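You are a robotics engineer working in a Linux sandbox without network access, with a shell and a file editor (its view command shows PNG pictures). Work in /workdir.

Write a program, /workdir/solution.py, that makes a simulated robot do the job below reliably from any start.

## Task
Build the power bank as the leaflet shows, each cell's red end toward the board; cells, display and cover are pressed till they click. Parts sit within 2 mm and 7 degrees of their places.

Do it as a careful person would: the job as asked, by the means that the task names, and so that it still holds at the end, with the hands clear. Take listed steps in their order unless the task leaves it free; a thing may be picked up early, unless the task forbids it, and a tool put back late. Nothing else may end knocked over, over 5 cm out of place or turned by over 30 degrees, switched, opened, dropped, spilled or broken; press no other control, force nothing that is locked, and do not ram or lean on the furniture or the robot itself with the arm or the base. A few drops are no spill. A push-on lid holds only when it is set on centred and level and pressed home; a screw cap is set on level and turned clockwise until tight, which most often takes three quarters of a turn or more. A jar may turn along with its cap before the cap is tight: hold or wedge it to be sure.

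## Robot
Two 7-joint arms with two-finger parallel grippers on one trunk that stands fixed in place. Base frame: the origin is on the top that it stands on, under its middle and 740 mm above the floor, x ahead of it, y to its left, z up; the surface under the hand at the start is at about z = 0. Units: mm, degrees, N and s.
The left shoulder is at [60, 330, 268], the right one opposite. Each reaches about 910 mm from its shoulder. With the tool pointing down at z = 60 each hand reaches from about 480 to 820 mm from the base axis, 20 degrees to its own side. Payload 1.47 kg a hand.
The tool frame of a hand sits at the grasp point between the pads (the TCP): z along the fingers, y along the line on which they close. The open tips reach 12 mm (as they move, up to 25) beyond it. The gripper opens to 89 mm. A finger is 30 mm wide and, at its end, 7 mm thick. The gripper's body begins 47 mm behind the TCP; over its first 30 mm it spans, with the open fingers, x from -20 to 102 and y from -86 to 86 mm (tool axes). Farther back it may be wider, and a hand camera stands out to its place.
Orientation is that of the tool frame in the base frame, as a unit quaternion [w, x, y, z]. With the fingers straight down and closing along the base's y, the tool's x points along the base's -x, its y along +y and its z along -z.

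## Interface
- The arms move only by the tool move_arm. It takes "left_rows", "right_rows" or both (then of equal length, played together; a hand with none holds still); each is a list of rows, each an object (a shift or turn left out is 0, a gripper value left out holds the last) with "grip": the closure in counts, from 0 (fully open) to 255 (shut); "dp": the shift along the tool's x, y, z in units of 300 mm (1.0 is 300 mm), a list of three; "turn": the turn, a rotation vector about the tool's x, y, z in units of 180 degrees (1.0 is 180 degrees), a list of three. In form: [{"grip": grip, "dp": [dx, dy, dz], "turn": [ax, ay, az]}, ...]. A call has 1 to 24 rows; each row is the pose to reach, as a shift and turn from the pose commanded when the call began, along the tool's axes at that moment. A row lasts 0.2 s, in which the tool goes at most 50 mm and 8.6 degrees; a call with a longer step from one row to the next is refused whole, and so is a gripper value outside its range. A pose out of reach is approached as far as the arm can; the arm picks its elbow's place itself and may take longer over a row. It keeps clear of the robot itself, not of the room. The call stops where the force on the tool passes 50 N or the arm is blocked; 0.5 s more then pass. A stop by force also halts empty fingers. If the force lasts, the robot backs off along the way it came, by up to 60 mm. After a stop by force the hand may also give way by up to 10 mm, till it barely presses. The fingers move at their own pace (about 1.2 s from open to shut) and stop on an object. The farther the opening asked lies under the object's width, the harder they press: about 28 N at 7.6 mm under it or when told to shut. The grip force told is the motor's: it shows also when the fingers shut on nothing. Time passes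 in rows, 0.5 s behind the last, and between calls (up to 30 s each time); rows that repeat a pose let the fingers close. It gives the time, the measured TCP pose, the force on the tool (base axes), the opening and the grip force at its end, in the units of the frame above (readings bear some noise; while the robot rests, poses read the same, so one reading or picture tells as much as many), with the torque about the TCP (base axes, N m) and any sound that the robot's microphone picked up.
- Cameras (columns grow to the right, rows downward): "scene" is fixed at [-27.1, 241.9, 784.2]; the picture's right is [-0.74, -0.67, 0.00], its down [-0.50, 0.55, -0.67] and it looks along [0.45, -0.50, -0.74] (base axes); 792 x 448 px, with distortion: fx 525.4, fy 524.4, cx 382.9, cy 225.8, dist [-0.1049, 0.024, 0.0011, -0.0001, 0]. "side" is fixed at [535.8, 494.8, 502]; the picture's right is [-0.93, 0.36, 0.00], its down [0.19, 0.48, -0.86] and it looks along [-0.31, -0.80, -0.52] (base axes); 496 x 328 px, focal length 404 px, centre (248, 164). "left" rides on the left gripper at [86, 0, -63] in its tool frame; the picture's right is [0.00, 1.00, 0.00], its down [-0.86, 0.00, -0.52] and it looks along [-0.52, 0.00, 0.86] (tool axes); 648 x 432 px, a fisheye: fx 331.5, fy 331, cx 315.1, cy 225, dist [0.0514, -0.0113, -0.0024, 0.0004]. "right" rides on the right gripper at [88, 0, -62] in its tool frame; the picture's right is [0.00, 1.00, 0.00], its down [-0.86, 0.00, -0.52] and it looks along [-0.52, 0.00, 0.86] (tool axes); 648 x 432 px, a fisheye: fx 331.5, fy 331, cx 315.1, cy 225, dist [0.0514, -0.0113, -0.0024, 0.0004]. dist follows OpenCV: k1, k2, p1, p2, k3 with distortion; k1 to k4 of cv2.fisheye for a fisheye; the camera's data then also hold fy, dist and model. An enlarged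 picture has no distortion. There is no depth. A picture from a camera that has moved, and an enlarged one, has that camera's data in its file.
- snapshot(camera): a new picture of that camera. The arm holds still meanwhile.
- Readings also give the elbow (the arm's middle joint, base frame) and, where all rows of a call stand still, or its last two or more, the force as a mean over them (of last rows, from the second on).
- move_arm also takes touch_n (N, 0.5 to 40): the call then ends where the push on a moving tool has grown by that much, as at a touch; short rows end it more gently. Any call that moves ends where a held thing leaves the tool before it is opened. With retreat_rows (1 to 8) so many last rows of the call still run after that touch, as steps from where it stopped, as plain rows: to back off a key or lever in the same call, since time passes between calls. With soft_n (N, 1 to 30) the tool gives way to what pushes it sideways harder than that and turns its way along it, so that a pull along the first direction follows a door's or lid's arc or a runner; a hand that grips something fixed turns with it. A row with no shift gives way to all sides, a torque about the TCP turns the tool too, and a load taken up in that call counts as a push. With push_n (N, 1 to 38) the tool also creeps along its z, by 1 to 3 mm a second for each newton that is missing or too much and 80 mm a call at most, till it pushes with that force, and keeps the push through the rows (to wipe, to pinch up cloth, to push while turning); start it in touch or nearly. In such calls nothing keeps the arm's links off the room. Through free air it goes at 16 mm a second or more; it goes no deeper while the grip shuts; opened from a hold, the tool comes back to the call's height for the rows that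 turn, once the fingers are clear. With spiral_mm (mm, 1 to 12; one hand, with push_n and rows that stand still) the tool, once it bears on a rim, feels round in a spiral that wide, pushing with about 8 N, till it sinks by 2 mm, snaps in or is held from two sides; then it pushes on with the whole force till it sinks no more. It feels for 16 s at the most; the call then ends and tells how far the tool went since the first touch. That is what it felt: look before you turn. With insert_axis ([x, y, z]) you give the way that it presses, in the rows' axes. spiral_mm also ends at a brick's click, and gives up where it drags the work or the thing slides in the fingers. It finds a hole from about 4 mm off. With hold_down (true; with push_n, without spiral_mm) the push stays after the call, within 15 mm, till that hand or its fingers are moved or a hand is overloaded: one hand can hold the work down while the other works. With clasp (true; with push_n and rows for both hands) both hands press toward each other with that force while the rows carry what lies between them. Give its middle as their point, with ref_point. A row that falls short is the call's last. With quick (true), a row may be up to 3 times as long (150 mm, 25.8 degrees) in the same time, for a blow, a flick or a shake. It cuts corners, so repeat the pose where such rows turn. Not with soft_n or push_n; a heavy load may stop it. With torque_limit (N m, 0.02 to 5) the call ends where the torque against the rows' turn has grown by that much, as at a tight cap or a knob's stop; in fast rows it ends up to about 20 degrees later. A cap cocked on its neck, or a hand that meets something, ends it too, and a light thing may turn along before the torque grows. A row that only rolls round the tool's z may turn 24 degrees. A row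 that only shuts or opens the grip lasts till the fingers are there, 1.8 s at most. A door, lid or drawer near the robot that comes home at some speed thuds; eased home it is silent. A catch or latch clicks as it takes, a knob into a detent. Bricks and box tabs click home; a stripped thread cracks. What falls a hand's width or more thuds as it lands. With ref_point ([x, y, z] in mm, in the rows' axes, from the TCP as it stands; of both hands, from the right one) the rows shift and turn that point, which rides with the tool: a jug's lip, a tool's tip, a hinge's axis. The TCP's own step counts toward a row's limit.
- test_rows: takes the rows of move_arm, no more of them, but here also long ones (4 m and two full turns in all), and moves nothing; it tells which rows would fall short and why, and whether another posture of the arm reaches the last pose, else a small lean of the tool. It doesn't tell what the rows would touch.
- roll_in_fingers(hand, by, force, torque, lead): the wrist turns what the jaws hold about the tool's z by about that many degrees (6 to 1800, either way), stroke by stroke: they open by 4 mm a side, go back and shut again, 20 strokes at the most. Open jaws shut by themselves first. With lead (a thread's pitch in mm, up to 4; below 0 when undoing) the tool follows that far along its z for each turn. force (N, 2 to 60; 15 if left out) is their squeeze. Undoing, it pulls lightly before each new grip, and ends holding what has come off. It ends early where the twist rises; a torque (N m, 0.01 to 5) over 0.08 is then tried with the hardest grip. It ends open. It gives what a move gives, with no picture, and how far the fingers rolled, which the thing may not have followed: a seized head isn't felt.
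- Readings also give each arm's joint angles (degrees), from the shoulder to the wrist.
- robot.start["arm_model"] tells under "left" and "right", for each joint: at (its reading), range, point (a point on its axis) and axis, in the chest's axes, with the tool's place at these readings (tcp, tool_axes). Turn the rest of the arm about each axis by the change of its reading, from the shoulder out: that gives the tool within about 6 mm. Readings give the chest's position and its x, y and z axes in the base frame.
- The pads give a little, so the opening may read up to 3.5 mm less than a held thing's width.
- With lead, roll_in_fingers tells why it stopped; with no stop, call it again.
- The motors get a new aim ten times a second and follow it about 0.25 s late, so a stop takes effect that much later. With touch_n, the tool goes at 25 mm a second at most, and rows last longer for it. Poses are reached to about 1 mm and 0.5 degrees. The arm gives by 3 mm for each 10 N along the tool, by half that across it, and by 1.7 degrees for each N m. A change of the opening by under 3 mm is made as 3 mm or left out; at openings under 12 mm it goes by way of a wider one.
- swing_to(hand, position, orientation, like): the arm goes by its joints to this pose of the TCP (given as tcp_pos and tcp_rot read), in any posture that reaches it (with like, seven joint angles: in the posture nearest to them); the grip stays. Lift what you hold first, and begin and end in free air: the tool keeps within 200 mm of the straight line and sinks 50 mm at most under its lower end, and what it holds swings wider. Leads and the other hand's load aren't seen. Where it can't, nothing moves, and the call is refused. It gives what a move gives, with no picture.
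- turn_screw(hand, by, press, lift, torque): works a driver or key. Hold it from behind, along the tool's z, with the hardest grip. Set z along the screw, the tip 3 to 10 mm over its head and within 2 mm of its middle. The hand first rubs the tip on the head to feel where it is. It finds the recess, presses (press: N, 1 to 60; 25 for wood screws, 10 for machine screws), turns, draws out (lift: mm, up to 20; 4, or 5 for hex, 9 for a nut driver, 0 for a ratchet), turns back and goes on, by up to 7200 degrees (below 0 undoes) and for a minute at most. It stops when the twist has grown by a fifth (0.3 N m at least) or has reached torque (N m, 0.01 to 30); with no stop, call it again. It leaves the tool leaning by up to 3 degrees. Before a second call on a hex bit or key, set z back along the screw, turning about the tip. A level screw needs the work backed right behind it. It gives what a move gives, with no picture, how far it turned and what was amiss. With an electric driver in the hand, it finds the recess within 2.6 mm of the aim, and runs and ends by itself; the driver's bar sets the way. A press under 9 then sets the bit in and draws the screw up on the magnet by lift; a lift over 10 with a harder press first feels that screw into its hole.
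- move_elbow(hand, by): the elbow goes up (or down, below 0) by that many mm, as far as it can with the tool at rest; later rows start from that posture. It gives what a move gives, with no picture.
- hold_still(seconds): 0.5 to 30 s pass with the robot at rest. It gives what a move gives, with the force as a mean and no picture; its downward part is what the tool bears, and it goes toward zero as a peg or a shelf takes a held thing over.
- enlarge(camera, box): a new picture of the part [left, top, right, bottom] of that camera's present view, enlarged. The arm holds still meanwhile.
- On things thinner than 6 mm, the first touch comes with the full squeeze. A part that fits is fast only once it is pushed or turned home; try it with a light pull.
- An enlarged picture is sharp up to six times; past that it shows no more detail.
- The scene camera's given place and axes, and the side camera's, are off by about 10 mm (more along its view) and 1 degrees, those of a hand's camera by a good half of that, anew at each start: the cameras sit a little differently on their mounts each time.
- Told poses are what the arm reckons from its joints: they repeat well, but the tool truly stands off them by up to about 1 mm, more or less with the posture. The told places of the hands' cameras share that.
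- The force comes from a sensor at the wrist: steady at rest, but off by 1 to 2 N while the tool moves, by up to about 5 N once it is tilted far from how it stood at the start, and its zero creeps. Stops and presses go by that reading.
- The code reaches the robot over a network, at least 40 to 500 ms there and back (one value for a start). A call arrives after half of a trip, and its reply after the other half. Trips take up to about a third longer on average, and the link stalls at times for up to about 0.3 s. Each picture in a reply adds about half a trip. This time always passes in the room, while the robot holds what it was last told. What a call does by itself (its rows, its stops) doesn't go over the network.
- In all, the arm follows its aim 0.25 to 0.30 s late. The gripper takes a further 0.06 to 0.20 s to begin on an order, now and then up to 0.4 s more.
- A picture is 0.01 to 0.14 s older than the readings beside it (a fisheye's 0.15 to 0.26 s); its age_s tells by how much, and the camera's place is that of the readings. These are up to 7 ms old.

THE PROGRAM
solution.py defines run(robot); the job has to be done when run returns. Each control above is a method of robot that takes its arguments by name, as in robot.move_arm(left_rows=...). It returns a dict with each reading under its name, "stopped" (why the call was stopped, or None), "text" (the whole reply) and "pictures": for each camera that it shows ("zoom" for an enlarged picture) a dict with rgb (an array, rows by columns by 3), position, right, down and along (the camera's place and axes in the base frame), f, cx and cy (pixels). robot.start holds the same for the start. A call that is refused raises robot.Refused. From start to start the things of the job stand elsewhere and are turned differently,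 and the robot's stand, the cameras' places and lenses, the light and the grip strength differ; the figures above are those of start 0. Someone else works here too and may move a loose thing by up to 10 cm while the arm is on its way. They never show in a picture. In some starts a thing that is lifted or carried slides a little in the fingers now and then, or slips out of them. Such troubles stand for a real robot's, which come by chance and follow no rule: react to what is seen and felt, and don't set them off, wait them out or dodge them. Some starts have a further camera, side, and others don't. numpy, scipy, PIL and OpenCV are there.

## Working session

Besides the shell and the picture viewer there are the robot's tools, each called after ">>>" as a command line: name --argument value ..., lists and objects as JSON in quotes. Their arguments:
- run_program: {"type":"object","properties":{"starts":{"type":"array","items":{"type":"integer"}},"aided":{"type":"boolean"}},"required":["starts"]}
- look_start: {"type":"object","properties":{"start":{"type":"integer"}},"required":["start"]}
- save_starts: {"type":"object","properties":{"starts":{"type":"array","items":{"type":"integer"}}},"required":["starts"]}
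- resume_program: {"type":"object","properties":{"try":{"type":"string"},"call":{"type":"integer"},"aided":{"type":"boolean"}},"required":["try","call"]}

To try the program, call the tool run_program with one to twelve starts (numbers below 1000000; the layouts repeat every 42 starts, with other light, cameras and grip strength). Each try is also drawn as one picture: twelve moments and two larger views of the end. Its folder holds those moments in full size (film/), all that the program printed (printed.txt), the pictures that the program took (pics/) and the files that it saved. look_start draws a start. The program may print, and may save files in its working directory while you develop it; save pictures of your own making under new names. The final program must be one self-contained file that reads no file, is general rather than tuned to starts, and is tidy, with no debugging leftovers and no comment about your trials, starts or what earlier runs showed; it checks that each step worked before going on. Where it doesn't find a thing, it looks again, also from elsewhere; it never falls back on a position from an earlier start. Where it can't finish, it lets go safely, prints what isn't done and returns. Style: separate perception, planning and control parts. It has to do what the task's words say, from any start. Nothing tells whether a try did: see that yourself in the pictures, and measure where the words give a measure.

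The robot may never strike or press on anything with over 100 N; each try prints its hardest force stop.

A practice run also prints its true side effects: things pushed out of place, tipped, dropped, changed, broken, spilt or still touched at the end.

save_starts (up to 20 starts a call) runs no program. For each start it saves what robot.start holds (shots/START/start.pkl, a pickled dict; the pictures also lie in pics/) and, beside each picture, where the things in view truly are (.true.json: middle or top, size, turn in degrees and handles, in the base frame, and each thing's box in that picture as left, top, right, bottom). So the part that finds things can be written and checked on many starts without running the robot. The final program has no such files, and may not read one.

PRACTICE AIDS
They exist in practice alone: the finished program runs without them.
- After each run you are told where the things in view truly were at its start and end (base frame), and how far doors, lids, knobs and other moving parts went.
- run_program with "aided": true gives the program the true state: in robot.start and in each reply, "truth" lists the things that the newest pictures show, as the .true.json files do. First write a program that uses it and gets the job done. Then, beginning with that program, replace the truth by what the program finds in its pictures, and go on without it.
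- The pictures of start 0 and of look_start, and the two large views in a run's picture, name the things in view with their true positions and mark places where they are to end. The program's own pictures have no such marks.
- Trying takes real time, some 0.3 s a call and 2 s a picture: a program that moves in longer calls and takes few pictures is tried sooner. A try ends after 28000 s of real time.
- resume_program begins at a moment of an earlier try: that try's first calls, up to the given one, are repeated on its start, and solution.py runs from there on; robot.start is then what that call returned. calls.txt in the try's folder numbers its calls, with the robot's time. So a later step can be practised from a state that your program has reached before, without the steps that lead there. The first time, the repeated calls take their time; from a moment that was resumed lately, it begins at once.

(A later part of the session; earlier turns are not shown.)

```bash
cd /workdir && cat src/b_parts.py; cat tmp/work1.py
```

```text
# ======================================================================== parts

BENCH = ((0, -500), (680, 180))    # corners of the area in which the parts may lie

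# Mixes of red, green, blue and tealness that are higher on the inner side of an edge than on the outer side.
DARK = (-0.33, -0.34, -0.33, 0.0)
BLACK = (-0.33, -0.34, -0.33, -2.0)
WHITE = (0.0, 0.5, 0.5, 0.0)
NOT_WHITE = (0.0, -0.5, -0.5, 0.0)
PALE = (0.0, 0.0, 1.0, 0.0)
RED = (1.0, -1.0, 0.0, 0.0)
WARM = (1.0, 0.0, 0.0, 0.0)
TEAL = (-1.0, 1.0, 0.0, 0.0)
MAGENTA = (0.5, -1.0, 0.5, 0.0)
RED_NOT_PURPLE = (0.7, 0.0, -0.7, 0.0)
GREEN = (-0.3, 0.7, -0.9, 0.0)
BLUE = (-1.0, 0.0, 1.0, 0.0)
ANY = (0.0, 0.0, 0.0, 0.0)    # for an edge whose outer side may be lighter or darker


@dataclass
class Edges:
    """Points on a thing's edges, with the way along, the way out and the colour inside."""
    points: np.ndarray
    along: np.ndarray
    out: np.ndarray
    colour: np.ndarray

    def __getitem__(self, keep):
        return Edges(self.points[keep], self.along[keep], self.out[keep], self.colour[keep])

    def __len__(self):
        return len(self.points)

    @staticmethod
    def join(pieces):
        return Edges(*(np.concatenate([getattr(piece, name) for piece in pieces])
                       for name in ('points', 'along', 'out', 'colour')))

    def moved(self, place):
        return Edges(apply(place, self.points), self.along @ place[:3, :3].T, self.out @ place[:3, :3].T, self.colour)

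    def facing(self, eye):
        return np.sum((eye - self.points) * self.out, axis=1) > 0


def line(a, b, out, colour, gap=1.0, margin=0.5):
    a, b = np.asarray(a, float), np.asarray(b, float)
    length = np.linalg.norm(b - a)
    count = max(2, int((length - 2 * margin) / gap + 1.437))
    share = np.linspace(margin, length - margin, count)[:, None] / length
    return Edges(a + share * (b - a), *(np.tile(np.asarray(v, float), (count, 1))
                                        for v in (unit(b - a), out, colour)))


def mirrored(lines):
    """Lines, each as (from, to, way out, colour), and their mirror images across y."""
    return Edges.join([line(*(np.multiply(v, (1, sign, 1)) for v in (a, b, out)), colour, 0.6, 0.3)
                       for a, b, out, colour in lines for sign in (1, -1)])


def rectangle(xs, ys, z, colour, gap=1.0, margin=0.5, sides='xXyY'):
    """Edges of a level rectangle; x and y name its low sides, X and Y its high ones."""
    (x0, x1), (y0, y1) = sorted(xs), sorted(ys)
    ends = {'x': ((x0, y0), (x0, y1), (-1, 0, 0)), 'X': ((x1, y0), (x1, y1), (1, 0, 0)),
            'y': ((x0, y0), (x1, y0), (0, -1, 0)), 'Y': ((x0, y1), (x1, y1), (0, 1, 0))}
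    return Edges.join([line((*ends[s][0], z), (*ends[s][1], z), ends[s][2], colour, gap, margin)
                       for s in sides])


def silhouette(xs, ys, zs, colour, eye, gap=1.0, margin=0.5, sides='xXyY'):
    """Outline of an upright box: the top of the walls turned away, the foot of the others."""
    foot, top = (rectangle(xs, ys, z, colour, gap, margin, sides) for z in zs)
    return Edges.join([foot[foot.facing(eye)], top[~top.facing(eye)]])


def ring(x, radius, angles, axial, radial, colour):
    """An arc round the x axis whose way out is axial or radial."""
    c, s, ones = np.cos(angles), np.sin(angles), np.ones(len(angles))
    return Edges(np.c_[x * ones, radius * c, radius * s], np.c_[0 * c, -s, c],
                 np.c_[axial * ones, radial * c, radial * s], np.tile(colour, (len(angles), 1)))


def grid(xs, ys, z, counts):
    return np.array([(x, y, z) for x in np.linspace(*xs, counts[0]) for y in np.linspace(*ys, counts[1])])


def patch(tint, xs, ys, z, counts=(3, 3)):
    """A level grid of points that show one tint ('!' before it: any other)."""
    return tint, grid(xs, ys, z, counts)


def reddish(colours):
    r, g, b = colours.T
    return (r - g > 0.12 * (r + g)) & (r > b)


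@dataclass
class Hold:
    """A way to take a part: across its y (turn 0) or its x (turn 90), the finger tips down to a level.

    The hand may be offset along the part, rolled and skewed against it, and pitched by up to so much."""
    turn: float
    width: float
    levels: tuple
    offsets: tuple
    rolls: tuple = (0,)
    skews: tuple = (0,)
    pitch: float = 30
    cost: float = 0.0
    plays: tuple = ((5.5, 0), (2.7, 7))    # how far the open fingers may pass from the part, each with its cost


def cramped_holds(x, y, z):
    """Ways to take a small block that reaches so far from its frame, for where the fingers have little room."""
    return tuple(Hold(turn, 2 * half, (max(z - 5, 2.6), z - 3.5), tuple(length * np.array((0, 0.4, -0.4, 0.8, -0.8))),
                      pitch=50, cost=23, plays=(*Hold.plays, (1.4, 20)))
                 for turn, half, length in ((0, y, x), (90, x, y)))


class Shape:
    """A kind of thing: its box, its edges as seen from an eye, and the walls that hide them."""
    name, low, high, walls, holds = '', (0, 0, 0), (0, 0, 0), (), ()
    patches = ()    # how it looks from afar; the first patch is the one that is sought first
    ground = ()     # patches of what lies round it at its usual place
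    level = 1.5     # about how high its frame is when it lies on the bench
    spread = (6, 6, 4, 1.5, 1.5, 10)    # how far off a guess of its pose may be, along and about each axis
    settled = (6, 6, 4, 0.01, 0.01, 10)    # the same if it lies flat
    tolerance = 0.25    # how far an edge in a picture may be from its place
    evidence = 0.6      # the share of its edges that must be there for it to count as seen
    twin = None     # a pose, in its own frame, in which it looks much the same
    yaws, vagueness = (-180, 180), 12    # the turns in which it is sought, and how far off that may leave them
    rolls = (0,)    # turns about its x that make no difference to it
    proud = 0.0     # how far over its seat it rests before the click
    drop = 1.5      # how far over that it may be let go
    presses = ()    # the forces with which it is pressed home, one after the other
    play = (1.6, 1.6, 3.0, 7, 7, 5)    # how far off its seat it may rest, along and about each axis
    fallen = ()     # its shapes when it has fallen on another face; from afar they all look like the first
    tips = ()       # of such a shape: turns about its y from which it tips onto a face nearer to the upright

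    def edges(self, eye):
        raise NotImplementedError

    def gap(self, points):
        return box_distance(points, np.eye(4), self.low, self.high)

    def outline(self):
        return corners(self.low, self.high)

    def solids(self):
        """Boxes that hide what is behind the thing."""
        return [(self.low, self.high)]

    def has_colours(self, sample, eye):
        """Whether the colours in view, which sample(points) gives, may be its own."""
        return True

    def tipped(self):
        """The poses from which it tips onto the spot where it lay."""
        turned = [pose(rotation=rot('y', angle)) for angle in self.tips]
        pivots = [min(apply(place, self.outline()), key=lambda corner: corner[2]) for place in turned]
        return [shifted(place, (-np.sign(angle) * self.high[0] - x, 0, self.drop - z))
                for angle, place, (x, _, z) in zip(self.tips, turned, pivots)]

    @property
    def middle(self):
        return (np.array(self.low) + self.high) / 2


class Case(Shape):
    name, low, high = 'case', (-88.8, -23.5, 0), (88.8, 23.5, 13)
    settled, vagueness = (3, 3, 0.4, 0.2, 0.2, 3), 4
    RIM, DIVIDER, FLOOR = 9.8, 11.9, 2.0
    BAYS, LANES = (-20.8, 50.0), (-11.05, 11.05)
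    BOARD_SEAT = pose((-71.55, 0, 7.0))
    BOARD_ROOM = np.array((1.0, 1.5, 0, 0, 0, 5))    # how far the board can move in its seat, along and about each axis
    COVER_SEAT = pose((0, 0, RIM))
    WALLS = ([((-89, 21.4, 0), (89, 23.3, 9.4)), ((-89, -23.3, 0), (89, -21.4, 9.4)), ((-86, -20, 0), (-84.5, 20, 9))]
             + [((x - 2.6, -20, 0), (x + 2.6, 20, 11.5)) for x in (-56.3, 14.6, 85.4)]
             + [((x + dx - 3.3, -1.8, 0), (x + dx + 3.3, 1.8, 11)) for x in BAYS for dx in (-23.9, 23.9)])
    holds = (Hold(0, 47, (2.5,), (0, 15, -15, 30, -30, 50, -50, 68, -68)),)
    patches = (patch('teal', (14, 15), (-12, 12), 9, (1, 3)), patch('vivid', (-50, 80), (-14, 14), 8, (8, 3)),
               patch('red', (-49, -43), (-11, 11), 7, (2, 2)), patch('red', (22, 28), (-11, 11), 7, (2, 2)),
               patch('teal', (85, 86), (-14, 14), 8, (1, 4)), patch('!teal', (-80, 80), (-30, 30), 6, (8, 2)),
               patch('!teal', (-95, 95), (-15, 15), 6, (2, 3)))

    def __init__(self, content=()):
        """The content, each part's shape with its place, hides some edges; the cells bring their own."""
        self.cells = [(shape, place) for shape, place in content if isinstance(shape, Cell)]
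        taken = [tuple(place[:2, 3]) for _, place in self.cells]
        self.marks = [piece for spot in itertools.product(self.BAYS, self.LANES) if spot not in taken
                      for piece in self._marks(*spot)]
        self.tolerance = 0.4 if self.cells else Shape.tolerance
        self.walls = self.WALLS + [(place[:3, 3] + low, place[:3, 3] + high)
                                   for shape, place in content for low, high in shape.solids()]

    def _marks(self, x, y):
        yield rectangle((x - 30, x - 17.95), (y - 7, y + 7), self.FLOOR, RED, 1.5, 1.5)
        yield rectangle((x + 20.8, x + 28.9), (y - 0.9, y + 0.9), self.FLOOR, WARM, 1.5, 0.6)
        x, y = x - 24.15, y + 0.8
        for sign, tip in ((-1, 'xy'), (1, 'XY')):
            yield rectangle((x + sign * 0.9, x + sign * 4.2), (y - 0.9, y + 0.9), self.FLOOR, WHITE, 1, 0.6,
                            'yY' + tip[0])
            yield rectangle((x - 0.9, x + 0.9), (y + sign * 0.9, y + sign * 4.2), self.FLOOR, WHITE, 1, 0.6,
                            'xX' + tip[1])

    def edges(self, eye):
        outer = Edges.join([silhouette((-88.8, 88.8), (-23.5, 23.5), (1.0, self.RIM), TEAL, eye, gap, 7.5, sides)
                            for gap, sides in ((2, 'yY'), (0.8, 'xX'))])
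        inner = rectangle((-86.9, 86.9), (-21.6, 21.6), self.RIM, DARK, 2, 6, 'xyY')
        pieces = [*self.marks, outer, inner[~inner.facing(eye)]]
        for shape, place in self.cells:
            cell = shape.edges(apply(inverse(place), eye)).moved(place)
            # Of a cell's long edges, only an outer and upper one stands out well.
            sharp = (cell.out[:, 1] * place[1, 3] > 0) & (cell.out[:, 2] > 0)
            pieces.append(cell[sharp | (np.abs(cell.along[:, 0]) < 0.9)])
        return Edges.join(pieces)

    def gap(self, points):
        solids = [((-88.8, -23.5, 0), (88.8, 23.5, self.RIM)), ((-88.8, -4, 0), (-86, 4, 13)),
                  ((9, -23.5, 0), (20, 23.5, 13)), ((82.8, -23.5, 0), (88.8, 23.5, 13)),
                  ((-58.4, -21, 0), (-53.7, 21, self.DIVIDER))]
        return np.min([box_distance(points, np.eye(4), *solid) for solid in solids], axis=0)

    def solids(self):
        return self.walls

    @classmethod
    def cell_seat(cls, bay, lane):
        return pose((cls.BAYS[bay], cls.LANES[lane], cls.FLOOR + Cell.RADIUS))


class HollowCase(Case):
    """The case for finger tips that reach into its bays. Its walls and ribs count thicker than they are."""

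    def gap(self, points):
        def from_box(*box):
            return box_distance(points, np.eye(4), *box)

        solid = np.minimum(super().gap(points), from_box((-88.8, -29.5, 0), (88.8, 29.5, self.RIM)))
        bays = [-from_box((x - 32.3, -20.8, self.FLOOR), (x + 32.3, 20.8, 99)) for x in self.BAYS]
        ribs = [from_box((x + dx - 3.3, -3, 0), (x + dx + 3.3, 3, 11)) for x in self.BAYS for dx in (-23.9, 23.9)]
        return np.min([np.max([solid, *bays], axis=0), *ribs], axis=0)


class BoardUpsideDown(Shape):
    """A plain green plate."""
    name, low, high = 'board', (-12.5, -18, 0), (12.5, 18, 7.2)
    holds = (Hold(0, 36, (2.2,), (0, 9.5, -9.5), pitch=60), *cramped_holds(*high))
    spread, evidence, tips, drop, yaws = (6, 6, 4, 5, 5, 10), 0.7, (103, -103), 4.5, (-90, 90)
    patches = (patch('green', (-9, 9), (-15, 15), 7, (3, 5)), patch('!green', (-17, 17), (-12, 12), 7, (2, 3)),
               patch('!green', (-8, 8), (-23, 23), 7, (3, 2)))

    def edges(self, eye):
        return silhouette((-12.5, 12.5), (-18, 18), (5.7, 7.2), GREEN, eye)

    def has_colours(self, sample, eye):
        r, g, b = sample(self.patches[0][1]).T
        return np.sum(g > 1.2 * np.maximum(r, b)) > 8


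class Board(Shape):
    name, low, high = 'board', (-12.5, -18, 0), (12.5, 18, 7)
    fallen = (BoardUpsideDown(),)
    DISPLAY_SEAT = pose((4.8, 0, 4.9))
    GLARE = 2.0    # against the dark inside of the case its shells look larger, and so nearer by this much
    SHADE = 0.8    # between the fingers they look smaller, and so farther by this much
    holds = (Hold(0, 36, (2.6,), (-4, 0)), *cramped_holds(*high))
    drop, level, twin, play = 4.0, 7.0, flat_pose(-15.7, 0, 0, 180), (2.2, 1.5, 2.0, 5, 5, 5)
    patches = (patch('light', (-9.5, -6), (7, 14), 7, (2, 3)), patch('light', (-9.5, -6), (-14, -7), 7, (2, 3)),
               patch('dark', (1, 10), (-15, 15), 6, (3, 5)), patch('!light', (-9, -6), (0, 0), 5, (3, 1)))
    ground = (patch('!light', (-17, -17), (-14, 14), 3, (1, 5)), patch('!light', (-8, -8), (-22, 22), 3, (1, 2)),
              patch('!dark', (18, 18), (-14, 14), 0, (1, 4)))

    def has_colours(self, sample, eye):
        """The USB shells are much lighter than what lies behind them."""
        shells, frame = (sample(grid(xs, (-15, 15), 7, (2, 4))) for xs in ((-9.5, -6), (1, 10)))
        return min(len(shells), len(frame)) < 4 or np.median(shells) > 1.4 * np.median(frame)

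    def edges(self, eye):
        """The two USB shells, the black blocks and frame behind them, and the foot of the green board."""
        lines = [((-11.5, 3.26, 6.8), (-4, 3.26, 6.8), (0, -1, 0), WARM)]
        outer = mirrored([((-11.5, 17.6, 6.8), (-4, 17.6, 6.8), (0, 1, 0), WARM),
                          ((-1, 17.8, 6.8), (11.5, 17.8, 6.8), (0, 1, 0), BLACK)])
        if eye[0] < 0:
            lines += [((-3.45, 4, 6.8), (-3.45, 17, 6.8), (1, 0, 0), WARM),
                      ((11.9, 14.8, 6.65), (11.9, 17.4, 6.65), (1, 0, 0), BLACK),
                      ((11.9, 0, 6.7), (11.9, 13, 6.7), (1, 0, 0), BLACK),
                      ((-12.5, 0, 0), (-12.5, 17.5, 0), (-1, 0, 0), GREEN)]
        else:
            lines += [((-3.45, 4, 7.3), (-3.45, 17, 7.3), (1, 0, 0), WARM),
                      ((-12.2, 4, 7.15), (-12.2, 17, 7.15), (-1, 0, 0), ANY),
                      ((12.3, 0, 0), (12.3, 17.5, 0), (1, 0, 0), GREEN)]
        if eye[0] < -12.5 - 0.3 * eye[2]:
            lines += [((-12.5, 5.5, 4.1), (-12.5, 15.7, 4.1), (0, 0, -1), BLUE),
                      ((-12.5, 16.7, 2.2), (-12.5, 16.7, 6), (0, 1, 0), DARK)]
        return Edges.join([mirrored(lines), outer[~outer.facing(eye)]])


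class DisplayOnFace(Shape):
    """A plain white block."""
    name, low, high = 'display', (-6, -12, 0), (6, 12, 8)
    holds = (Hold(0, 24, (2.2, 3.0), (0, 2, -2), pitch=60), *cramped_holds(*high))
    spread, evidence, tips, yaws = (6, 6, 4, 5, 5, 10), 0.7, (74, -74, 68, -68), (-90, 90)
    patches = (patch('white', (-2, 2), (-4, 4), 9, (2, 3)), patch('white', (-2.5, 2.5), (-9.5, 9.5), 9, (3, 2)),
               patch('!white', (-8.5, 8.5), (-10, 10), 9, (2, 6)), patch('!white', (-4, 4), (-16, 16), 9, (3, 2)))

    def edges(self, eye):
        (x, y, z), top = self.high, self.high[2] - 0.2
        ridges = rectangle((0.2 - x, x - 0.2), (0.2 - y, y - 0.2), top, WHITE, 0.8, 0.8)
        steep = np.sum(unit(eye - ridges.points) * ridges.out, axis=1) > 0.2
        return Edges.join([ridges[steep], silhouette((-x, x), (-y, y), (0.2, z - 0.2), ANY, eye, 0.8, 0.8)])

    def has_colours(self, sample, eye):
        x, y, z = self.high
        top = sample(grid((2 - x, x - 2), (2 - y, y - 2), z, (3, 9)))
        return len(top) > 17 and np.percentile(top, 20) > 0.6 * np.percentile(top, 80) and not reddish(top).any()


class DisplayOnEdge(DisplayOnFace):
    """It stands on a long side or on an end, with its face toward +x (side 1) or -x (side -1)."""

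    def __init__(self, side, width, height):
        self.low, self.high = (-4, -width / 2, 0), (4, width / 2, height)
        self.holds = (Hold(0, width, (height - 8,), (0,), pitch=60), *cramped_holds(*self.high))
        self.side, self.tips = side, (-66 * side, -56 * side)
        self.vagueness = 90 if height > width else Shape.vagueness

    def edges(self, eye):
        _, y, z = self.high
        face = rectangle((1.1 - z / 2, z / 2 - 1.1), (1.1 - y, y - 1.1), 3.95, NOT_WHITE, 0.6)
        shown = [face.moved(pose(self.middle, rot('y', 90 * self.side)))] * int(self.side * unit(eye)[0] > 0.25)
        uprights = [line((3.75 * a, (y - 0.25) * b, 0), (3.75 * a, (y - 0.25) * b, z), (a, b, 0), ANY, 0.8, 1.5)
                    for a in (-1, 1) for b in (-1, 1) if (a * eye[0] > 4) != (b * eye[1] > y)]
        return Edges.join([super().edges(eye), *shown, *uprights])

    def has_colours(self, sample, eye):
        """The red mark shows on the side in view only if that is the face."""
        _, y, z = self.high
        ends = sample(list(itertools.product([4 * np.sign(eye[0])], (3 - y, y - 3), (3, z - 3))))
        unclear = len(ends) < 4 or abs(unit(eye)[0]) < 0.15
        return super().has_colours(sample, eye) and (unclear or reddish(ends).any() == (self.side * eye[0] > 0))


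class Display(Shape):
    name, low, high = 'display', (-6, -12, 0), (6, 12, 8)
    fallen = (DisplayOnFace(), *(DisplayOnEdge(side, *size) for size in ((24, 12), (12, 24)) for side in (-1, 1)))
    holds = (Hold(0, 24, (3.0,), (0,)), Hold(90, 12, (3.0,), (0,), cost=10), *cramped_holds(*high))
    proud, level, drop, presses, twin = 1.2, 7.0, 3.0, (14, 22, 30), flat_pose(0, 18, 0, 180)
    patches = (patch('red', (-2.5, 2.5), (9, 9), 8, (3, 1)), patch('dark', (-2.5, 2.5), (-8, 3), 8, (2, 4)),
               patch('!red', (-4, 4), (15, 18), 6, (3, 2)), patch('!red', (-9, 9), (6, 12), 6, (2, 2)),
               patch('!vivid', (-2, 2), (-7, 2), 8, (2, 4)))
    ground = (patch('!dark', (-7, 7), (-9, 5), 6, (2, 4)), patch('!dark', (-3, 3), (-13, -13), 6, (3, 1)))

    def edges(self, eye):
        return Edges.join([rectangle((-5, 5), (6.9, 10.95), 7.95, RED, 0.5),
                           rectangle((-4.92, 4.92), (-10.9, 6.95), 7.95, DARK, 0.6, 0.5, 'xXy'),
                           silhouette((-6.03, 6.03), (-12, 12), (0.6, 7.65), ANY, eye, 0.8, 0.8)])

    def has_colours(self, sample, eye):
        """The mark is red, and the rest of the face is grey."""
        mark, rest = (sample(grid((-3, 3), ys, 8, (3, 4))) for ys in ((8.3, 9.5), (-9, 4)))
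        grey = np.ptp(rest, axis=1) < 0.25 * rest.max(axis=1) + 10
        return reddish(mark).sum() >= 0.6 * len(mark) and grey.sum() >= 0.7 * len(rest)


class Cell(Shape):
    name, low, high = 'cell', (-32.5, -9.2, -9.2), (32.5, 9.2, 9.2)
    RADIUS = 9.2
    holds = (Hold(0, 18.4, (-4.5, -3.0), (0, 8, -8, 16, -16, 23, -23), (0, 8, -8, 15, -15), pitch=50),
             Hold(90, 65, (-4.5,), (0, 5, -5, 9, -9, 12, -12, 14, -14), skews=(0, 12, -12), pitch=50, cost=18),
             Hold(0, 18.4, (-4.5,), (0, 12, -12, 22, -22), skews=(15, -15, 30, -30, 42, -42), pitch=50))
    rolls, proud, drop, level = (0, 8, -8, 15, -15), 7.3, 7.0, 10.5
    spread, play, presses = (6, 6, 4, 0.01, 4, 10), (3.5, 3.5, 3.6, 180, 7, 6), (15, 23, 32)
    patches = (patch('red', (-29, -25), (-4, 4), 5, (2, 3)), patch('purple', (-17, 0), (-5, 5), 4),
               patch('purple', (8, 27), (-5, 5), 4), patch('!purple', (-12, 28), (-14, 14), 0, (5, 2)))

    def gap(self, points):
        return np.maximum(np.abs(points[..., 0]) - 32.5, np.hypot(points[..., 1], points[..., 2]) - self.RADIUS)

    def solids(self):
        return [((-31.4, -y, -z), (31.4, y, z)) for y, z in ((8.55, 2.5), (6.3, 6.3), (2.5, 8.55))]

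    def has_colours(self, sample, eye):
        """The end toward -x is the red one."""
        arc = np.arctan2(eye[2], eye[1]) + np.radians((-35, -15, 15, 35))
        ends = [sample([(sign * x, 9 * np.cos(angle), 9 * np.sin(angle)) for x in (24.5, 26.5) for angle in arc])
                @ (1, 0, -1) for sign in (-1, 1)]
        return min(map(len, ends)) < 2 or np.median(ends[0]) > np.median(ends[1])

    def edges(self, eye):
        bearing = np.arctan2(eye[2], eye[1])
        half = np.arccos(min(1.0, self.RADIUS / max(np.hypot(eye[1], eye[2]), 1e-6)))
        arc = bearing + np.radians(np.linspace(-65, 65, 25))
        pieces = [ring(-22.0, 9.1, arc, 1, 0, RED_NOT_PURPLE)]
        for sign, rim, pole, colour in ((-1, (-31.6, 8.85), (-32.05, 4.5), RED),
                                        (1, (32.2, 8.55), (32.5, 6.45), MAGENTA)):
            out = np.array([0, np.cos(bearing + sign * half), np.sin(bearing + sign * half)])
            pieces.append(line(9.05 * out + (-27, 0, 0), 9.05 * out + (31, 0, 0), out, MAGENTA, 1.2))
            if sign * eye[0] > 34:
                pieces.append(ring(*rim, arc + np.pi, 0, 1, MAGENTA))
            else:
                pieces.append(ring(*rim, arc, sign, 0, MAGENTA))
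            if sign * eye[0] > 32 + 0.5 * np.hypot(eye[1], eye[2]):
                pieces.append(ring(*pole, np.radians(np.arange(0, 360, 10)), 0, -1, colour))
        return Edges.join(pieces)


class Cover(Shape):
    name, low, high = 'cover', (-88.8, -23.5, 0), (88.8, 23.5, 13)
    holds, proud = (Hold(0, 47, (3.5, 4.5), (0, 15, -15, 30, -30, 50, -50, 68, -68), (0, 5, -5)),), 1.3
    play, presses, vagueness = (1.8, 1.8, 3.0, 4, 2, 1.5), (24, 32, 40), 4
    patches = (patch('dark', (-70, -64), (-4, 4), 13, (2, 2)), patch('dark', (-73.5, -60), (-11.5, 11.5), 13, (3, 4)),
               patch('light', (-82, -52), (-13, 13), 13, (2, 4)), patch('light', (-74, -60), (-19, 19), 13, (3, 2)),
               patch('light', (-45, 80), (-16, 16), 13, (8, 3)))

    def edges(self, eye):
        return Edges.join([rectangle((-76.85, -56.85), (-14.95, 14.95), 13, DARK, 0.7, 3)]
                          + [silhouette((-88.8, 88.8), (-23.45, 23.45), (-0.2, 11.65), PALE, eye, gap, 7.5, sides)
                             for gap, sides in ((2, 'yY'), (0.8, 'xX'))])


class Leaflet(Shape):
    """It leans on a stand; its x runs along its foot, its y away from the reader."""
    name, low, high = 'leaflet', (-210, -96.5, 0), (210, 96.5, 265)
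    FOOT, UP, OUT = np.array([0, -96.5, 0]), unit((0, 150, 265)), unit((0, -265, 150))
    SHEET = pose(FOOT, np.c_[(1, 0, 0), UP, OUT])
    level, yaws = 0.0, (-112, -68)

    def __init__(self):
        drawn = (patch('purple', (-164, -132), (60, 77), 0), patch('teal', (-150, -124), (36, 45), 0),
                 patch('!vivid', (-160, -120), (96, 106), 0), patch('dark', (-85, -83), (73, 78), 0, (1, 2)),
                 patch('dark', (17, 19), (81, 86), 0, (1, 2)), patch('dark', (117, 118), (65, 72), 0, (1, 2)),
                 patch('teal', (-40, -6), (156, 182), 0), patch('teal', (68, 96), (155, 178), 0),
                 patch('purple', (140, 172), (194, 212), 0))
        self.patches = tuple((tint, apply(self.SHEET, points)) for tint, points in drawn)

    def gap(self, points):
        beside = np.abs(points[..., 0]) - self.high[0]
        before = np.maximum(super().gap(points * (0, 1, 1)), (points - self.FOOT) @ self.OUT)
        return np.where((beside > 0) & (before > 0), np.hypot(beside, before), np.maximum(beside, before))


@dataclass(eq=False)
class Thing:
    shape: Shape
    pose: np.ndarray

    def gap(self, points):
        return self.shape.gap(apply(inverse(self.pose), points))

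    def outline(self):
        return apply(self.pose, self.shape.outline())

    @property
    def middle(self):
        return apply(self.pose, self.shape.middle)

    @property
    def face(self):
        """The pose of the middle of its upper side."""
        return self.pose @ pose((0, 0, self.shape.high[2]))

    @property
    def top(self):
        return float(self.outline()[:, 2].max())


CASE, BOARD, DISPLAY, CELL, COVER, LEAFLET = Case(), Board(), Display(), Cell(), Cover(), Leaflet()

# The leaflet's steps: each part with its seat in the case.
STEPS = ((BOARD, Case.BOARD_SEAT), (DISPLAY, Case.BOARD_SEAT @ Board.DISPLAY_SEAT),
         *((CELL, Case.cell_seat(bay, lane)) for bay in (0, 1) for lane in (0, 1)), (COVER, Case.COVER_SEAT))
import sys; sys.path.insert(0,'.'); sys.path.insert(0,'tmp')
from full import *
import pickle,time,json,glob
st=pickle.load(open('shots/0/start.pkl','rb'))
arm,left=Arm(st,'right'),Arm(st,'left')
P=Planner(arm,Room(arm.shoulder,left.shoulder))
L={32:(313,-86,35,629,-104,-95),33:(152,-207,-164,529,-86,-92),34:(362,-138,-90,633,-172,-89),35:(344,-129,-84,648,-148,-91),36:(216,-173,151,640,-98,-94),37:(211,-152,-57,632,-48,-87),38:(336,-122,-92,620,-134,-88),39:(230,-120,-146,652,-141,-91),40:(349,-436,-176,630,-106,-88),41:(130,-161,-67,539,-107,-91)}
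for s in range(32):
    T={}
    for f in glob.glob(f'shots/{s}/pics/*.true.json'):
        d=json.load(open(f))
        for t in (d if isinstance(d,list) else d.get('things',d)): T[t['name']]=t
    def g(n):
        t=T[n]; k=[k for k in t if k.startswith('mid') or k in('position','pos','centre','center')][0]; u=[k for k in t if 'turn' in k or 'yaw' in k][0]; return (*t[k][:2],t[u])
    try: L[s]=(*g('power bank case'),*g('power bank leaflet'))
    except KeyError: pass
if __name__=='__main__':
  for s in sorted(L):
    x,y,a,lx,ly,la=L[s]; P.room.leaflet=Thing(LEAFLET,flat_pose(lx,ly,0,la)); c=flat_pose(x,y,1.5,a)
    r=[int(workable(P,c,l)) for l in (0,10,20,30)]
    if not all(r): print(s,L[s][:3],r,flush=True)
  print(len(L))
```

```bash
cd /workdir && ls runs/066_start40 && cat runs/066_start40/printed.txt | head -40 && ls shots | tr '\n' ' '
```

```text
calls.txt
film
film.png
pics
printed.txt
solution.py
board: the board lies askew
display: the display does not sit in the fingers as it should
cell: the fingers have no room at the seat
cell: the fingers have no room at the seat
cell: the fingers have no room at the seat
cell: the fingers have no room at the seat
cell: the fingers have no room at the seat
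cell: the fingers have no room at the seat
cell: the fingers have no room at the seat
cell: stopped in row 2 (right hand): the arm was blocked; the commanded pose is now the measured one
cell: the cell did not click
cell: the cell was out of reach of a grip and was shoved
cell: the cell was out of reach of a grip and was shoved
cell: the cell was out of reach of a grip and was shoved
cell: the cell was out of reach of a grip and was shoved
cell: the cell was out of reach of a grip and was shoved
cell: the cell was out of reach of a grip and was shoved
cell: the cell was out of reach of a grip and was shoved
cell: the cell was out of reach of a grip and was shoved
cell: there is no clear way
cell: there is no clear way
cell: there is no clear way
cell: there is no clear way
cell: there is no clear way
cell: there is no clear way
cell: there is no clear way
Not built in: cell, cover
0 1 10 11 12 13 14 15 16 17 18 19 2 20 21 22 23 24 25 26 27 28 29 3 30 31 4 5 6 7 8 9 
```

>>> look_start --start 40

```text
clock: 0.0
left_tcp_pos: [386.9, -60.7, 311.3]
left_tcp_rot: [0.0, 0.0, 1.0, 0.0]
left_wrist_force: [0.0, 0.0, 0.0]
left_torque: [0.0, 0.0, 0.0]
left_width: 88.8
left_finger_force: 0.0
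left_joint angles: [44.9, 5.9, 5.4, 96.3, -0.6, 77.9, -129.5]
left_elbow: [115.1, 269.1, 554.0]
right_tcp_pos: [290.1, -360.5, 301.5]
right_tcp_rot: [0.0, 0.0, 1.0, 0.0]
right_wrist_force: [0.0, 0.0, 0.0]
right_torque: [0.0, 0.0, 0.0]
right_width: 88.8
right_finger_force: 0.1
right_joint angles: [-54.7, -59.8, 27.6, 142.7, 23.7, 93.7, 141.7]
right_elbow: [-53.0, -127.9, 456.1]
chest position: [-0.2, -0.1, 268.1]
chest axes: [[1.0, -0.0004, 0.0], [0.0004, 1.0, 0.0], [0.0, 0.0, 1.0]]
head pan, tilt: [-11.3, 62.3]
pictures: runs/067_start40/pics/000_scene.png, runs/067_start40/pics/000_right.png, runs/067_start40/pics/000_left.png, runs/067_start40/pics/000_side.png
```

>>> save_starts --starts '[40,41,33]'

```text
shots/40: start.pkl, pics/000_scene.true.json, pics/000_right.true.json, pics/000_left.true.json, pics/000_side.true.json
shots/41: start.pkl, pics/000_scene.true.json, pics/000_right.true.json, pics/000_left.true.json, pics/000_side.true.json
shots/33: start.pkl, pics/000_scene.true.json, pics/000_right.true.json, pics/000_left.true.json, pics/000_side.true.json
```

View /workdir/runs/067_start40/pics/000_scene.png

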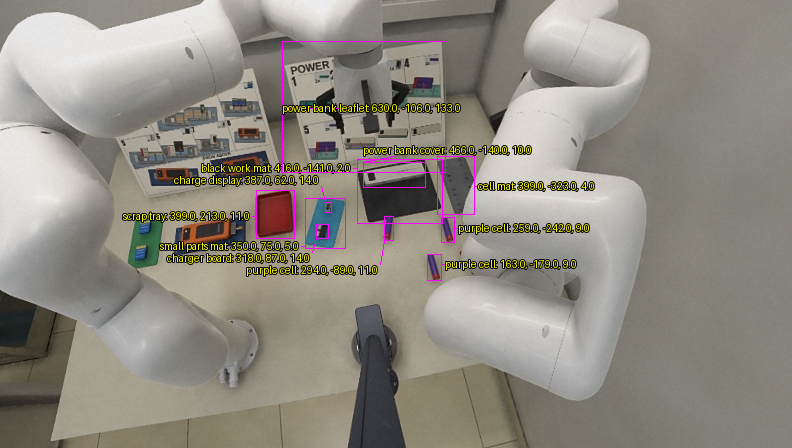

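```bash
cd /workdir && cat src/f_arm.py src/g_plan.py
```

```text
# ======================================================================== planning

class Arm:
    """Kinematics of one arm. Joint angles come in batches, one posture a row."""

    def __init__(self, start, side):
        model = start['arm_model'][side]
        chest = pose(start['chest position'], np.array(start['chest axes']).T)
        points, axes = apply(chest, model['point']), unit(model['axis']) @ chest[:3, :3].T
        tool = chest @ pose(model['tcp'], Rotation.from_matrix(np.array(model['tool_axes']).T).as_matrix())
        self.limits = np.array(model['range'], float)
        self._set_chain(points, axes, tool)
        links = self.links(-np.array([model['at']], float))[0]
        self._set_chain(np.array([apply(link, p) for link, p in zip(links, points)]),
                        np.array([link[:3, :3] @ a for link, a in zip(links, axes)]), links[6] @ tool)
        self.shoulder = self.points[0]
        self.signs = np.sign(self.axes[:, 1] + self.axes[:, 2])

    def _set_chain(self, points, axes, tool):
        self.points, self.axes, self.tool = points, axes, tool
        self._twists = np.zeros((7, 4, 4))
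        for twist, p, (x, y, z) in zip(self._twists, points, axes):
            twist[:3, :3] = (0, -z, y), (z, 0, -x), (-y, x, 0)
            twist[:3, 3] = -twist[:3, :3] @ p
        self._squares = self._twists @ self._twists

    def links(self, angles):
        """How each link has moved from where it is when all joints read zero."""
        a = np.radians(angles)[..., None, None]
        result = np.eye(4) + np.sin(a) * self._twists + (1 - np.cos(a)) * self._squares
        for joint in range(1, 7):
            result[:, joint] = result[:, joint - 1] @ result[:, joint]
        return result

    def tools(self, angles):
        return self.links(angles)[:, 6] @ self.tool

    def step(self, angles, targets, damping=1e-4):
        """One least joint step toward the tool poses, as the arm takes it; and the gaps before it."""
        links = self.links(angles)
        tools = links[:, 6] @ self.tool
        axes = np.einsum('njab,jb->nja', links[..., :3, :3], self.axes)
        points = np.einsum('njab,jb->nja', links[..., :3, :3], self.points) + links[..., :3, 3]
        slopes = np.concatenate([np.cross(axes, tools[:, None, :3, 3] - points) / 300, axes], axis=2)
        turns = Rotation.from_matrix(targets[:, :3, :3] @ tools[:, :3, :3].transpose(0, 2, 1)).as_rotvec()
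        gaps = np.c_[(targets[:, :3, 3] - tools[:, :3, 3]) / 300, turns]
        normal = slopes.transpose(0, 2, 1) @ slopes + damping * np.eye(6)
        change = np.degrees(slopes @ np.linalg.solve(normal, gaps[..., None]))[..., 0]
        change *= 30 / np.maximum(np.abs(change).max(axis=1, keepdims=True), 30)
        return angles + change, 300 * np.linalg.norm(gaps, axis=1)

    def solve(self, seeds, targets, rounds=25):
        """Postures near the seeds that reach the tool poses, and which of them do."""
        angles = np.array(seeds, float)
        targets = np.broadcast_to(targets, (len(angles), 4, 4))
        for _ in range(rounds):
            angles, gaps = self.step(angles, targets, 2e-3)
            angles[:, ::2] = wrap(angles[:, ::2])
        return angles, gaps < 0.5

    def room_to_limits(self, angles):
        return np.minimum(angles - self.limits[:, 0], self.limits[:, 1] - angles).min(axis=-1)

    def follow(self, angles, paths, slack=0.0):
        """The postures along paths of tool poses (path, step, 4, 4), and which paths the arm can keep to."""
        postures, kept = np.empty((*paths.shape[:2], 7)), np.ones(len(paths), bool)
        angles = np.broadcast_to(angles, (len(paths), 7))
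        for index in range(paths.shape[1]):
            after, gaps = self.step(self.step(angles, paths[:, index])[0], paths[:, index])
            kept &= (gaps < 7 + slack) & (np.abs(after - angles).max(axis=1) < 22 + slack)
            postures[:, index] = angles = after
        return postures, kept


def spheres_along(a, b, radius, count):
    return np.c_[np.linspace(a, b, count), np.full(count, radius)]


# Spheres round the links, by link, from the shoulder with all joints at zero.
LINK_SPHERES = {0: spheres_along((0, 0, -250), (0, 0, 0), 54, 7),
                1: np.r_[spheres_along((0, 65, 0), (0, 65, 130), 52, 4), [(0, 0, 170, 50)]],
                2: spheres_along((10, 0, 220), (52, 0, 293), 52, 2),
                3: np.r_[spheres_along((52, -70, 293), (0, -65, 370), 52, 2), [(-25, -20, 430, 52)]],
                4: [(-25, 0, 500, 46), (-25, -35, 570, 44), (-25, -35, 635, 42)],
                5: [(-25, 0, 635, 42), (-63, 0, 645, 46), (-101, 0, 635, 46), (-101, 0, 690, 42)]}
DOWN = np.diag([-1.0, 1.0, -1.0])
OPEN = 89.0
CARRY = 22.0           # how far over its place a part is lifted or brought
APPROACH = (37, 22)    # how far before a grip the hand lines up with it, and begins to feel its way


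def tip_reach(width):
    """How far the finger tips reach beyond the TCP; they swing on an arc."""
    return np.sqrt(55 ** 2 - (width / 2 - 9) ** 2) - 30.05


def hand_spheres(width):
    """Points on the fingers and spheres round the rest of the hand, in the tool frame."""
    half, tip = width / 2, tip_reach(width)
    one_side = [(x, half + y, tip + z, 0) for x in np.linspace(-15, 15, 5) for y, z in ((0, 0), (7, 0))]
    one_side += [(x, half + y, tip - z, 0) for z, thickness in ((5.5, 10), (11, 13), (17, 13), (23, 13))
                 for x in (-15, 15) for y in (0, thickness)]
    one_side += [(x, half + 13, tip - z, 0) for x, z in ((0, 11), (-15, 30), (0, 30), (15, 30))]
    one_side += [(0, half + 17, tip - 48, 17), (0, 39 + 0.37 * width, -36 - 0.33 * width, 18),
                 (0, 24, -72, 33), (0, 10, -115, 39), (95, 11, -66, 15)]
    middle = [(0, 0, -172, 55), (-40, 0, -94, 26), (-40, 0, -112, 26), (94, 0, -83, 24), (62, 0, -105, 20)]
    return np.r_[one_side, np.multiply(one_side, (1, -1, 1, 1)), middle]


def course_of(tool):
    """A tool pose as position, heading and lean (about the base's x and y), which blend well."""
    axis = np.cross((0, 0, -1), tool[:3, 2])
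    lean = unit(axis) * np.degrees(np.arctan2(np.linalg.norm(axis), -tool[2, 2]))
    return np.r_[tool[:3, 3], yaw_of(rotvec(-lean) @ tool[:3, :3] @ DOWN), lean[:2]]


def poses_of(courses):
    courses = np.atleast_2d(courses)
    result = np.tile(np.eye(4), (len(courses), 1, 1))
    result[:, :3, :3] = rotvec(courses[:, [4, 5, 3]] * (1, 1, 0)) @ rotvec(courses[:, [3]] * (0, 0, 1)) @ DOWN
    result[:, :3, 3] = courses[:, :3]
    return result


def path_through(courses, stride=30.0, turn=7.0):
    """Tool poses, one a row, from the first course through the others."""
    steps = [courses[0]]
    for a, b in zip(courses[:-1], courses[1:]):
        count = max(np.linalg.norm((b - a)[:3]) / stride, np.linalg.norm((b - a)[3:]) / turn)
        steps.extend(np.linspace(a, b, int(np.ceil(count - 1e-3)) + 1)[1:])
    return poses_of(np.array(steps))


def courses_through(*tools):
    """The courses of tool poses, each reached from the last by the shorter turn."""
    courses = np.array([course_of(tool) for tool in tools])
    courses[:, 3] = np.unwrap(courses[:, 3], period=360)
    return courses


def straight_path(start, goal, stride=30.0):
    return path_through(courses_through(start, goal), stride)


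@dataclass(eq=False)
class Load:
    """What moves with the tool: the fingers' opening and perhaps a part, placed in the tool frame."""
    width: float
    shape: Shape = None
    place: np.ndarray = None

    def spheres(self):
        points = np.zeros((0, 3)) if self.shape is None else apply(self.place, self.shape.outline())
        return np.r_[hand_spheres(self.width), np.c_[points, np.zeros(len(points))]]


class Room:
    """The bench with its walls, the robot's own stand, the resting arm and the leaflet."""
    SIDE_WALL = -500.0

    def __init__(self, own_base, other_base):
        self.own_base, self.other_base = own_base[:2], other_base[:2]
        self.leaflet = None

    def gap(self, points):
        """Distance of points from all that stands fast, but for the table top and the arm in use."""
        x, y, z = np.moveaxis(points, -1, 0)
        gaps = [y - self.SIDE_WALL - 3,
                np.maximum(np.hypot(x, y) - 62, z - 80),
                box_distance(points, np.eye(4), (-92, -36, 72), (92, 36, 122)),
                segment_distance(points, (0, 0, 110), (-170, 0, 820)) - 28,
                np.linalg.norm(points[..., :2] - self.other_base, axis=-1) - 125,
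                np.maximum(self.other_base[1] - 45 - y, 320 - z)]
        if self.leaflet is None:
            return np.min([*gaps, (415 - x + np.maximum(z, 0) * 0.57) * 0.87, 575 - x], axis=0)
        back_wall = self.leaflet.pose[0, 3] + Leaflet.high[1] - 45 * (z > 240)
        return np.min([*gaps, self.leaflet.gap(points) - 6, back_wall - x], axis=0)

    def base_gap(self, points):
        """Distance of points from the flange of the arm in use."""
        return np.maximum(np.linalg.norm(points[..., :2] - self.own_base, axis=-1) - 68, points[..., 2] - 18)

    def guard_gap(self, points):
        """Distance of points from the room that the arm keeps free round its own foot."""
        return segment_distance(points - np.r_[self.own_base, 0], (16.5, 0, 57), (16.5, 0, 81)) - 71


@dataclass
class Move:
    """One move of a plan: through free air, or straight."""
    goal: np.ndarray
    load: Load
    things: tuple = ()
    free: bool = False


@dataclass
class Beginning:
    """The posture from which a plan begins, and whether the arm has to swing into it first."""
    angles: np.ndarray
    tool: np.ndarray
    swing: bool = False


class Planner:
    """Finds ways on which the arm, the hand and what it holds stay clear of everything."""
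    HUB = np.array([335.0, -50.0, 100.0])
    # Spots that a way may go by, each with how much higher it then goes.
    VIAS = ((330, -150, 0), (360, -280, 0), (270, -120, 0), (420, -400, 0), (450, -220, 0), (420, -400, 35))
    SWIVELS = (15, -20, 50, -55, 85)
    JOINT_MARGINS = (7, 7, 7, 4, 7, 7, 8)

    def __init__(self, arm, room):
        self.arm, self.room = arm, room
        self.owners = np.array([link for link, group in LINK_SPHERES.items() for _ in group])
        spheres = np.concatenate(list(LINK_SPHERES.values()))
        self.centres, self.radii = spheres[:, :3] + arm.shoulder, spheres[:, 3]
        # At the hub the arm can change its posture while the hand stays nearly in place.
        hub = poses_of(np.r_[self.HUB, 180 + self.bearing(self.HUB), 0, 0])
        self.hub = hub[0]
        self.hub_postures = [arm.solve(self.seeds(hub, swivel), hub)[0][0] for swivel in self.SWIVELS]

    def bearing(self, points):
        away = np.asarray(points)[..., :2] - self.arm.shoulder[:2]
        return np.degrees(np.arctan2(away[..., 1], away[..., 0]))

    # ---- clearances; each is a margin that must not fall below zero

    def hand_margins(self, tools, load, things):
        """Margins of the hand's spheres at tool poses (..., 4, 4), and their places."""
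        spheres = load.spheres()
        points = spheres[:, :3] @ np.swapaxes(tools[..., :3, :3], -1, -2) + tools[..., None, :3, 3]
        gaps = np.minimum(self.room.gap(points), self.room.base_gap(points))
        hand = np.arange(len(spheres)) < len(hand_spheres(load.width))
        gaps = np.where(hand, np.minimum(gaps, self.room.guard_gap(points)), gaps)
        low = hand & (points[..., 2] - spheres[:, 3] < 60)
        if low.any():
            near = points[low]
            gaps[low] = np.min([gaps[low], near[:, 2] - 1.2, *(thing.gap(near) - 0.8 for thing in things)], axis=0)
        return gaps - spheres[:, 3] + 8 * ~hand, points

    def margins(self, postures, load, things, slack=0.0):
        """Margins of the hand, the links and the joints in postures (n, 7); the hand gets little of the slack."""
        links = self.arm.links(postures)
        hand, points = self.hand_margins(links[:, 6] @ self.arm.tool, load, things)
        moved = links[:, self.owners]
        centres = np.einsum('nsab,sb->nsa', moved[..., :3, :3], self.centres) + moved[..., :3, 3]
        walls = (self.room.gap(centres) - self.radii - np.where(self.owners <= 3, 22, 8))[:, self.owners > 0]
        inner, outer = self.owners <= 1, self.owners >= 4
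        ends = np.concatenate([points, centres[:, outer]], axis=1)
        sizes = np.r_[load.spheres()[:, 3] + 12, self.radii[outer] + np.where(self.owners[outer] == 4, 28, 12)]
        own = np.min([np.linalg.norm(ends - centre[:, None], axis=-1) - radius for centre, radius
                      in zip(centres[:, inner].swapaxes(0, 1), self.radii[inner])], axis=0) - sizes
        joints = np.minimum(postures - self.arm.limits[:, 0], self.arm.limits[:, 1] - postures) - self.JOINT_MARGINS
        # With the upper arm upright and the elbow bent sideways, the arm's choice can't be foreseen.
        singular = np.hypot(postures[:, [1]], np.abs(postures[:, [2]]) - 90) - 16 + slack
        return np.concatenate([hand + slack / 4, *(part + slack for part in (walls, own, joints, singular))], axis=1)

    def first_clear(self, angles, paths, load, things=(), slack=0.0):
        """The first of the paths that is clear and the posture at its end, or None.

        A margin that is short already at the start must not grow shorter."""
        length = max(map(len, paths))
        padded = np.array([path[np.minimum(np.arange(length), len(path) - 1)] for path in paths])
        postures, kept = self.arm.follow(angles, padded, slack)
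        kept &= self.arm.room_to_limits(postures).min(axis=1) > 0
        for path, along in zip(itertools.compress(paths, kept), postures[kept]):
            margins = self.margins(along[:len(path)], load, things, slack)
            if np.all(margins >= np.minimum(margins[0], 0) - 0.5):
                return path, along[-1]
        return None

    # ---- ways through free air

    def lifted(self, tool, load, height):
        spheres = load.spheres()
        lowest = np.min(apply(tool, spheres[:, :3])[:, 2] - spheres[:, 3])
        return course_of(raised(tool, max(0.0, height - lowest)))

    def way(self, angles, start, goal, load, things, slack=0.0):
        """A clear path to the goal: up, across (straight or by the middle of the bench), down."""
        height = max([32.0, *(thing.top + 9 for thing in things)])
        begin, end = course_of(start), course_of(goal)
        a, b = self.lifted(start, load, height), self.lifted(goal, load, height)
        # Where the arm has no room to rise straight up, it rises away from its foot or toward the hub.
        asides = (0, 0), 45 * unit(a[:2] - self.arm.shoulder[:2]), 45 * unit(self.HUB[:2] - a[:2])
        rise = self.first_clear(angles, [path_through([begin, a + np.r_[aside, 0, 0, 0, 0]]) for aside in asides],
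                                load, things, slack)
        if rise is None:
            return None
        a[:2] = rise[0][-1, :2, 3]
        short = wrap(b[3] - a[3])
        direct, detours = [], [[] for _ in self.VIAS]
        for turn in (short, short - np.copysign(360, short)):
            b[3] = end[3] = a[3] + turn
            direct += [[begin, a, *level, b.copy(), end.copy()] for level in ([], [np.r_[b[:2], a[2], b[3:]]])]
            for paths, (*via, more) in zip(detours, self.VIAS):
                for turned, leaned in itertools.product(((0.5, 0.5), (0, 1), (1, 1), (0, 0)), (0, 1)):
                    middle = [np.r_[via, max(a[2], b[2]), a[3] + share * turn, leaned * near[4:]]
                              for share, near in zip(turned, (a, b))]
                    paths.append([begin, *(np.array([a, *middle, b]) + (0, 0, more, 0, 0, 0)), end.copy()])
        for group in (direct, *detours):
            paths = [self.kept_high(path_through(courses), load, height, start, goal) for courses in group]
            found = self.first_clear(angles, paths, load, things, slack)
            if found:
                return found
        return None

    @staticmethod
    def kept_high(path, load, height, start, goal):
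        """The path raised wherever a turn of the hand would dip its load, but for over its two ends."""
        spheres = load.spheres()
        lowest = np.min(path[:, 2, :3] @ spheres[:, :3].T + path[:, 2, 3:] - spheres[:, 3], axis=1)
        away = np.min([np.abs(path - end)[:, :2].max(axis=(1, 2)) for end in (start, goal)], axis=0) > 1e-3
        path[:, 2, 3] += away * np.maximum(height - lowest, 0)
        return path

    def path_for(self, angles, start, move, slack=0.0):
        if move.free:
            return self.way(angles, start, move.goal, move.load, move.things, slack)
        return self.first_clear(angles, [straight_path(start, move.goal, 12.0)], move.load, move.things, slack)

    def rehearse(self, angles, start, moves, slack=0.0):
        """The posture after these moves, made one after the other; None if the arm can't make them."""
        for move in moves:
            found = self.path_for(angles, start, move, slack)
            if found is None:
                return None
            angles, start = found[1], move.goal
        return angles

    # ---- postures

    def seeds(self, tools, swivel):
        """Rough postures for tool poses, with the elbow swung round by so much."""
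        bearing = self.bearing(tools[:, :3, 3])
        heading = np.degrees(np.arctan2(-tools[:, 1, 0], -tools[:, 0, 0]))
        angles = np.tile([0.0, 0, swivel, 130, 0, 50, 0], (len(tools), 1))
        angles[:, 0], angles[:, 6] = bearing - swivel, wrap(180 + bearing - heading)
        return angles * self.arm.signs

    def reachable(self, tools, load):
        """For each tool pose and swivel: whether a clear posture reaches it."""
        result = np.zeros((len(tools), len(self.SWIVELS)), bool)
        for index, swivel in enumerate(self.SWIVELS):
            angles, reached = self.arm.solve(self.seeds(tools, swivel), tools)
            result[:, index] = reached & (self.margins(angles, load, ()).min(axis=1) >= 0)
        return result

    def in_reach(self, tools, load):
        """Those of the tool poses that a clear posture reaches."""
        tools = np.reshape(tools, (-1, 4, 4))
        return tools[self.reachable(tools, load).any(axis=1)] if len(tools) else tools

    def way_out(self, here, move, slack):
        """A posture with the elbow swung round and the tool a little higher, from which a move can be made."""
        tool = raised(here.tool, 30)
        seeds = here.angles + np.outer((30, -30, 55, -55), (-1, 0, 1, 0, 0, 0, 0)) * self.arm.signs
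        for angles in itertools.compress(*self.arm.solve(seeds, tool)):
            margins = self.margins(np.linspace(here.angles, angles, 15), move.load, move.things, slack)
            if (20 < np.abs(angles - here.angles).max() < 90 and np.all(margins >= np.minimum(margins[0], 0) - 0.5)
                    and self.path_for(angles, tool, move)):
                return Beginning(angles, tool, True)
        return None

    def beginnings(self, here, swivels):
        """Where a plan may begin: as the arm stands, or at the hub in one of the given swivels."""
        return [here, *(Beginning(angles, self.hub, True) for angles in itertools.compress(self.hub_postures, swivels))]

    def first_possible(self, here, moves):
        """The beginning and the index of the first of these moves that can be made, else None.

        The fixed swivels may miss a narrow way, so the first few moves are tried from here in any case."""
        swivels = [self.reachable(move.goal[None], move.load)[0] for move in moves]
        for stay in (True, False):
            for index, move in enumerate(moves):
                for begin in self.beginnings(here, swivels[index]) if index < 5 or swivels[index].any() else ():
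                    if begin.swing != stay and self.path_for(begin.angles, begin.tool, move):
                        return begin, index
        return None
```

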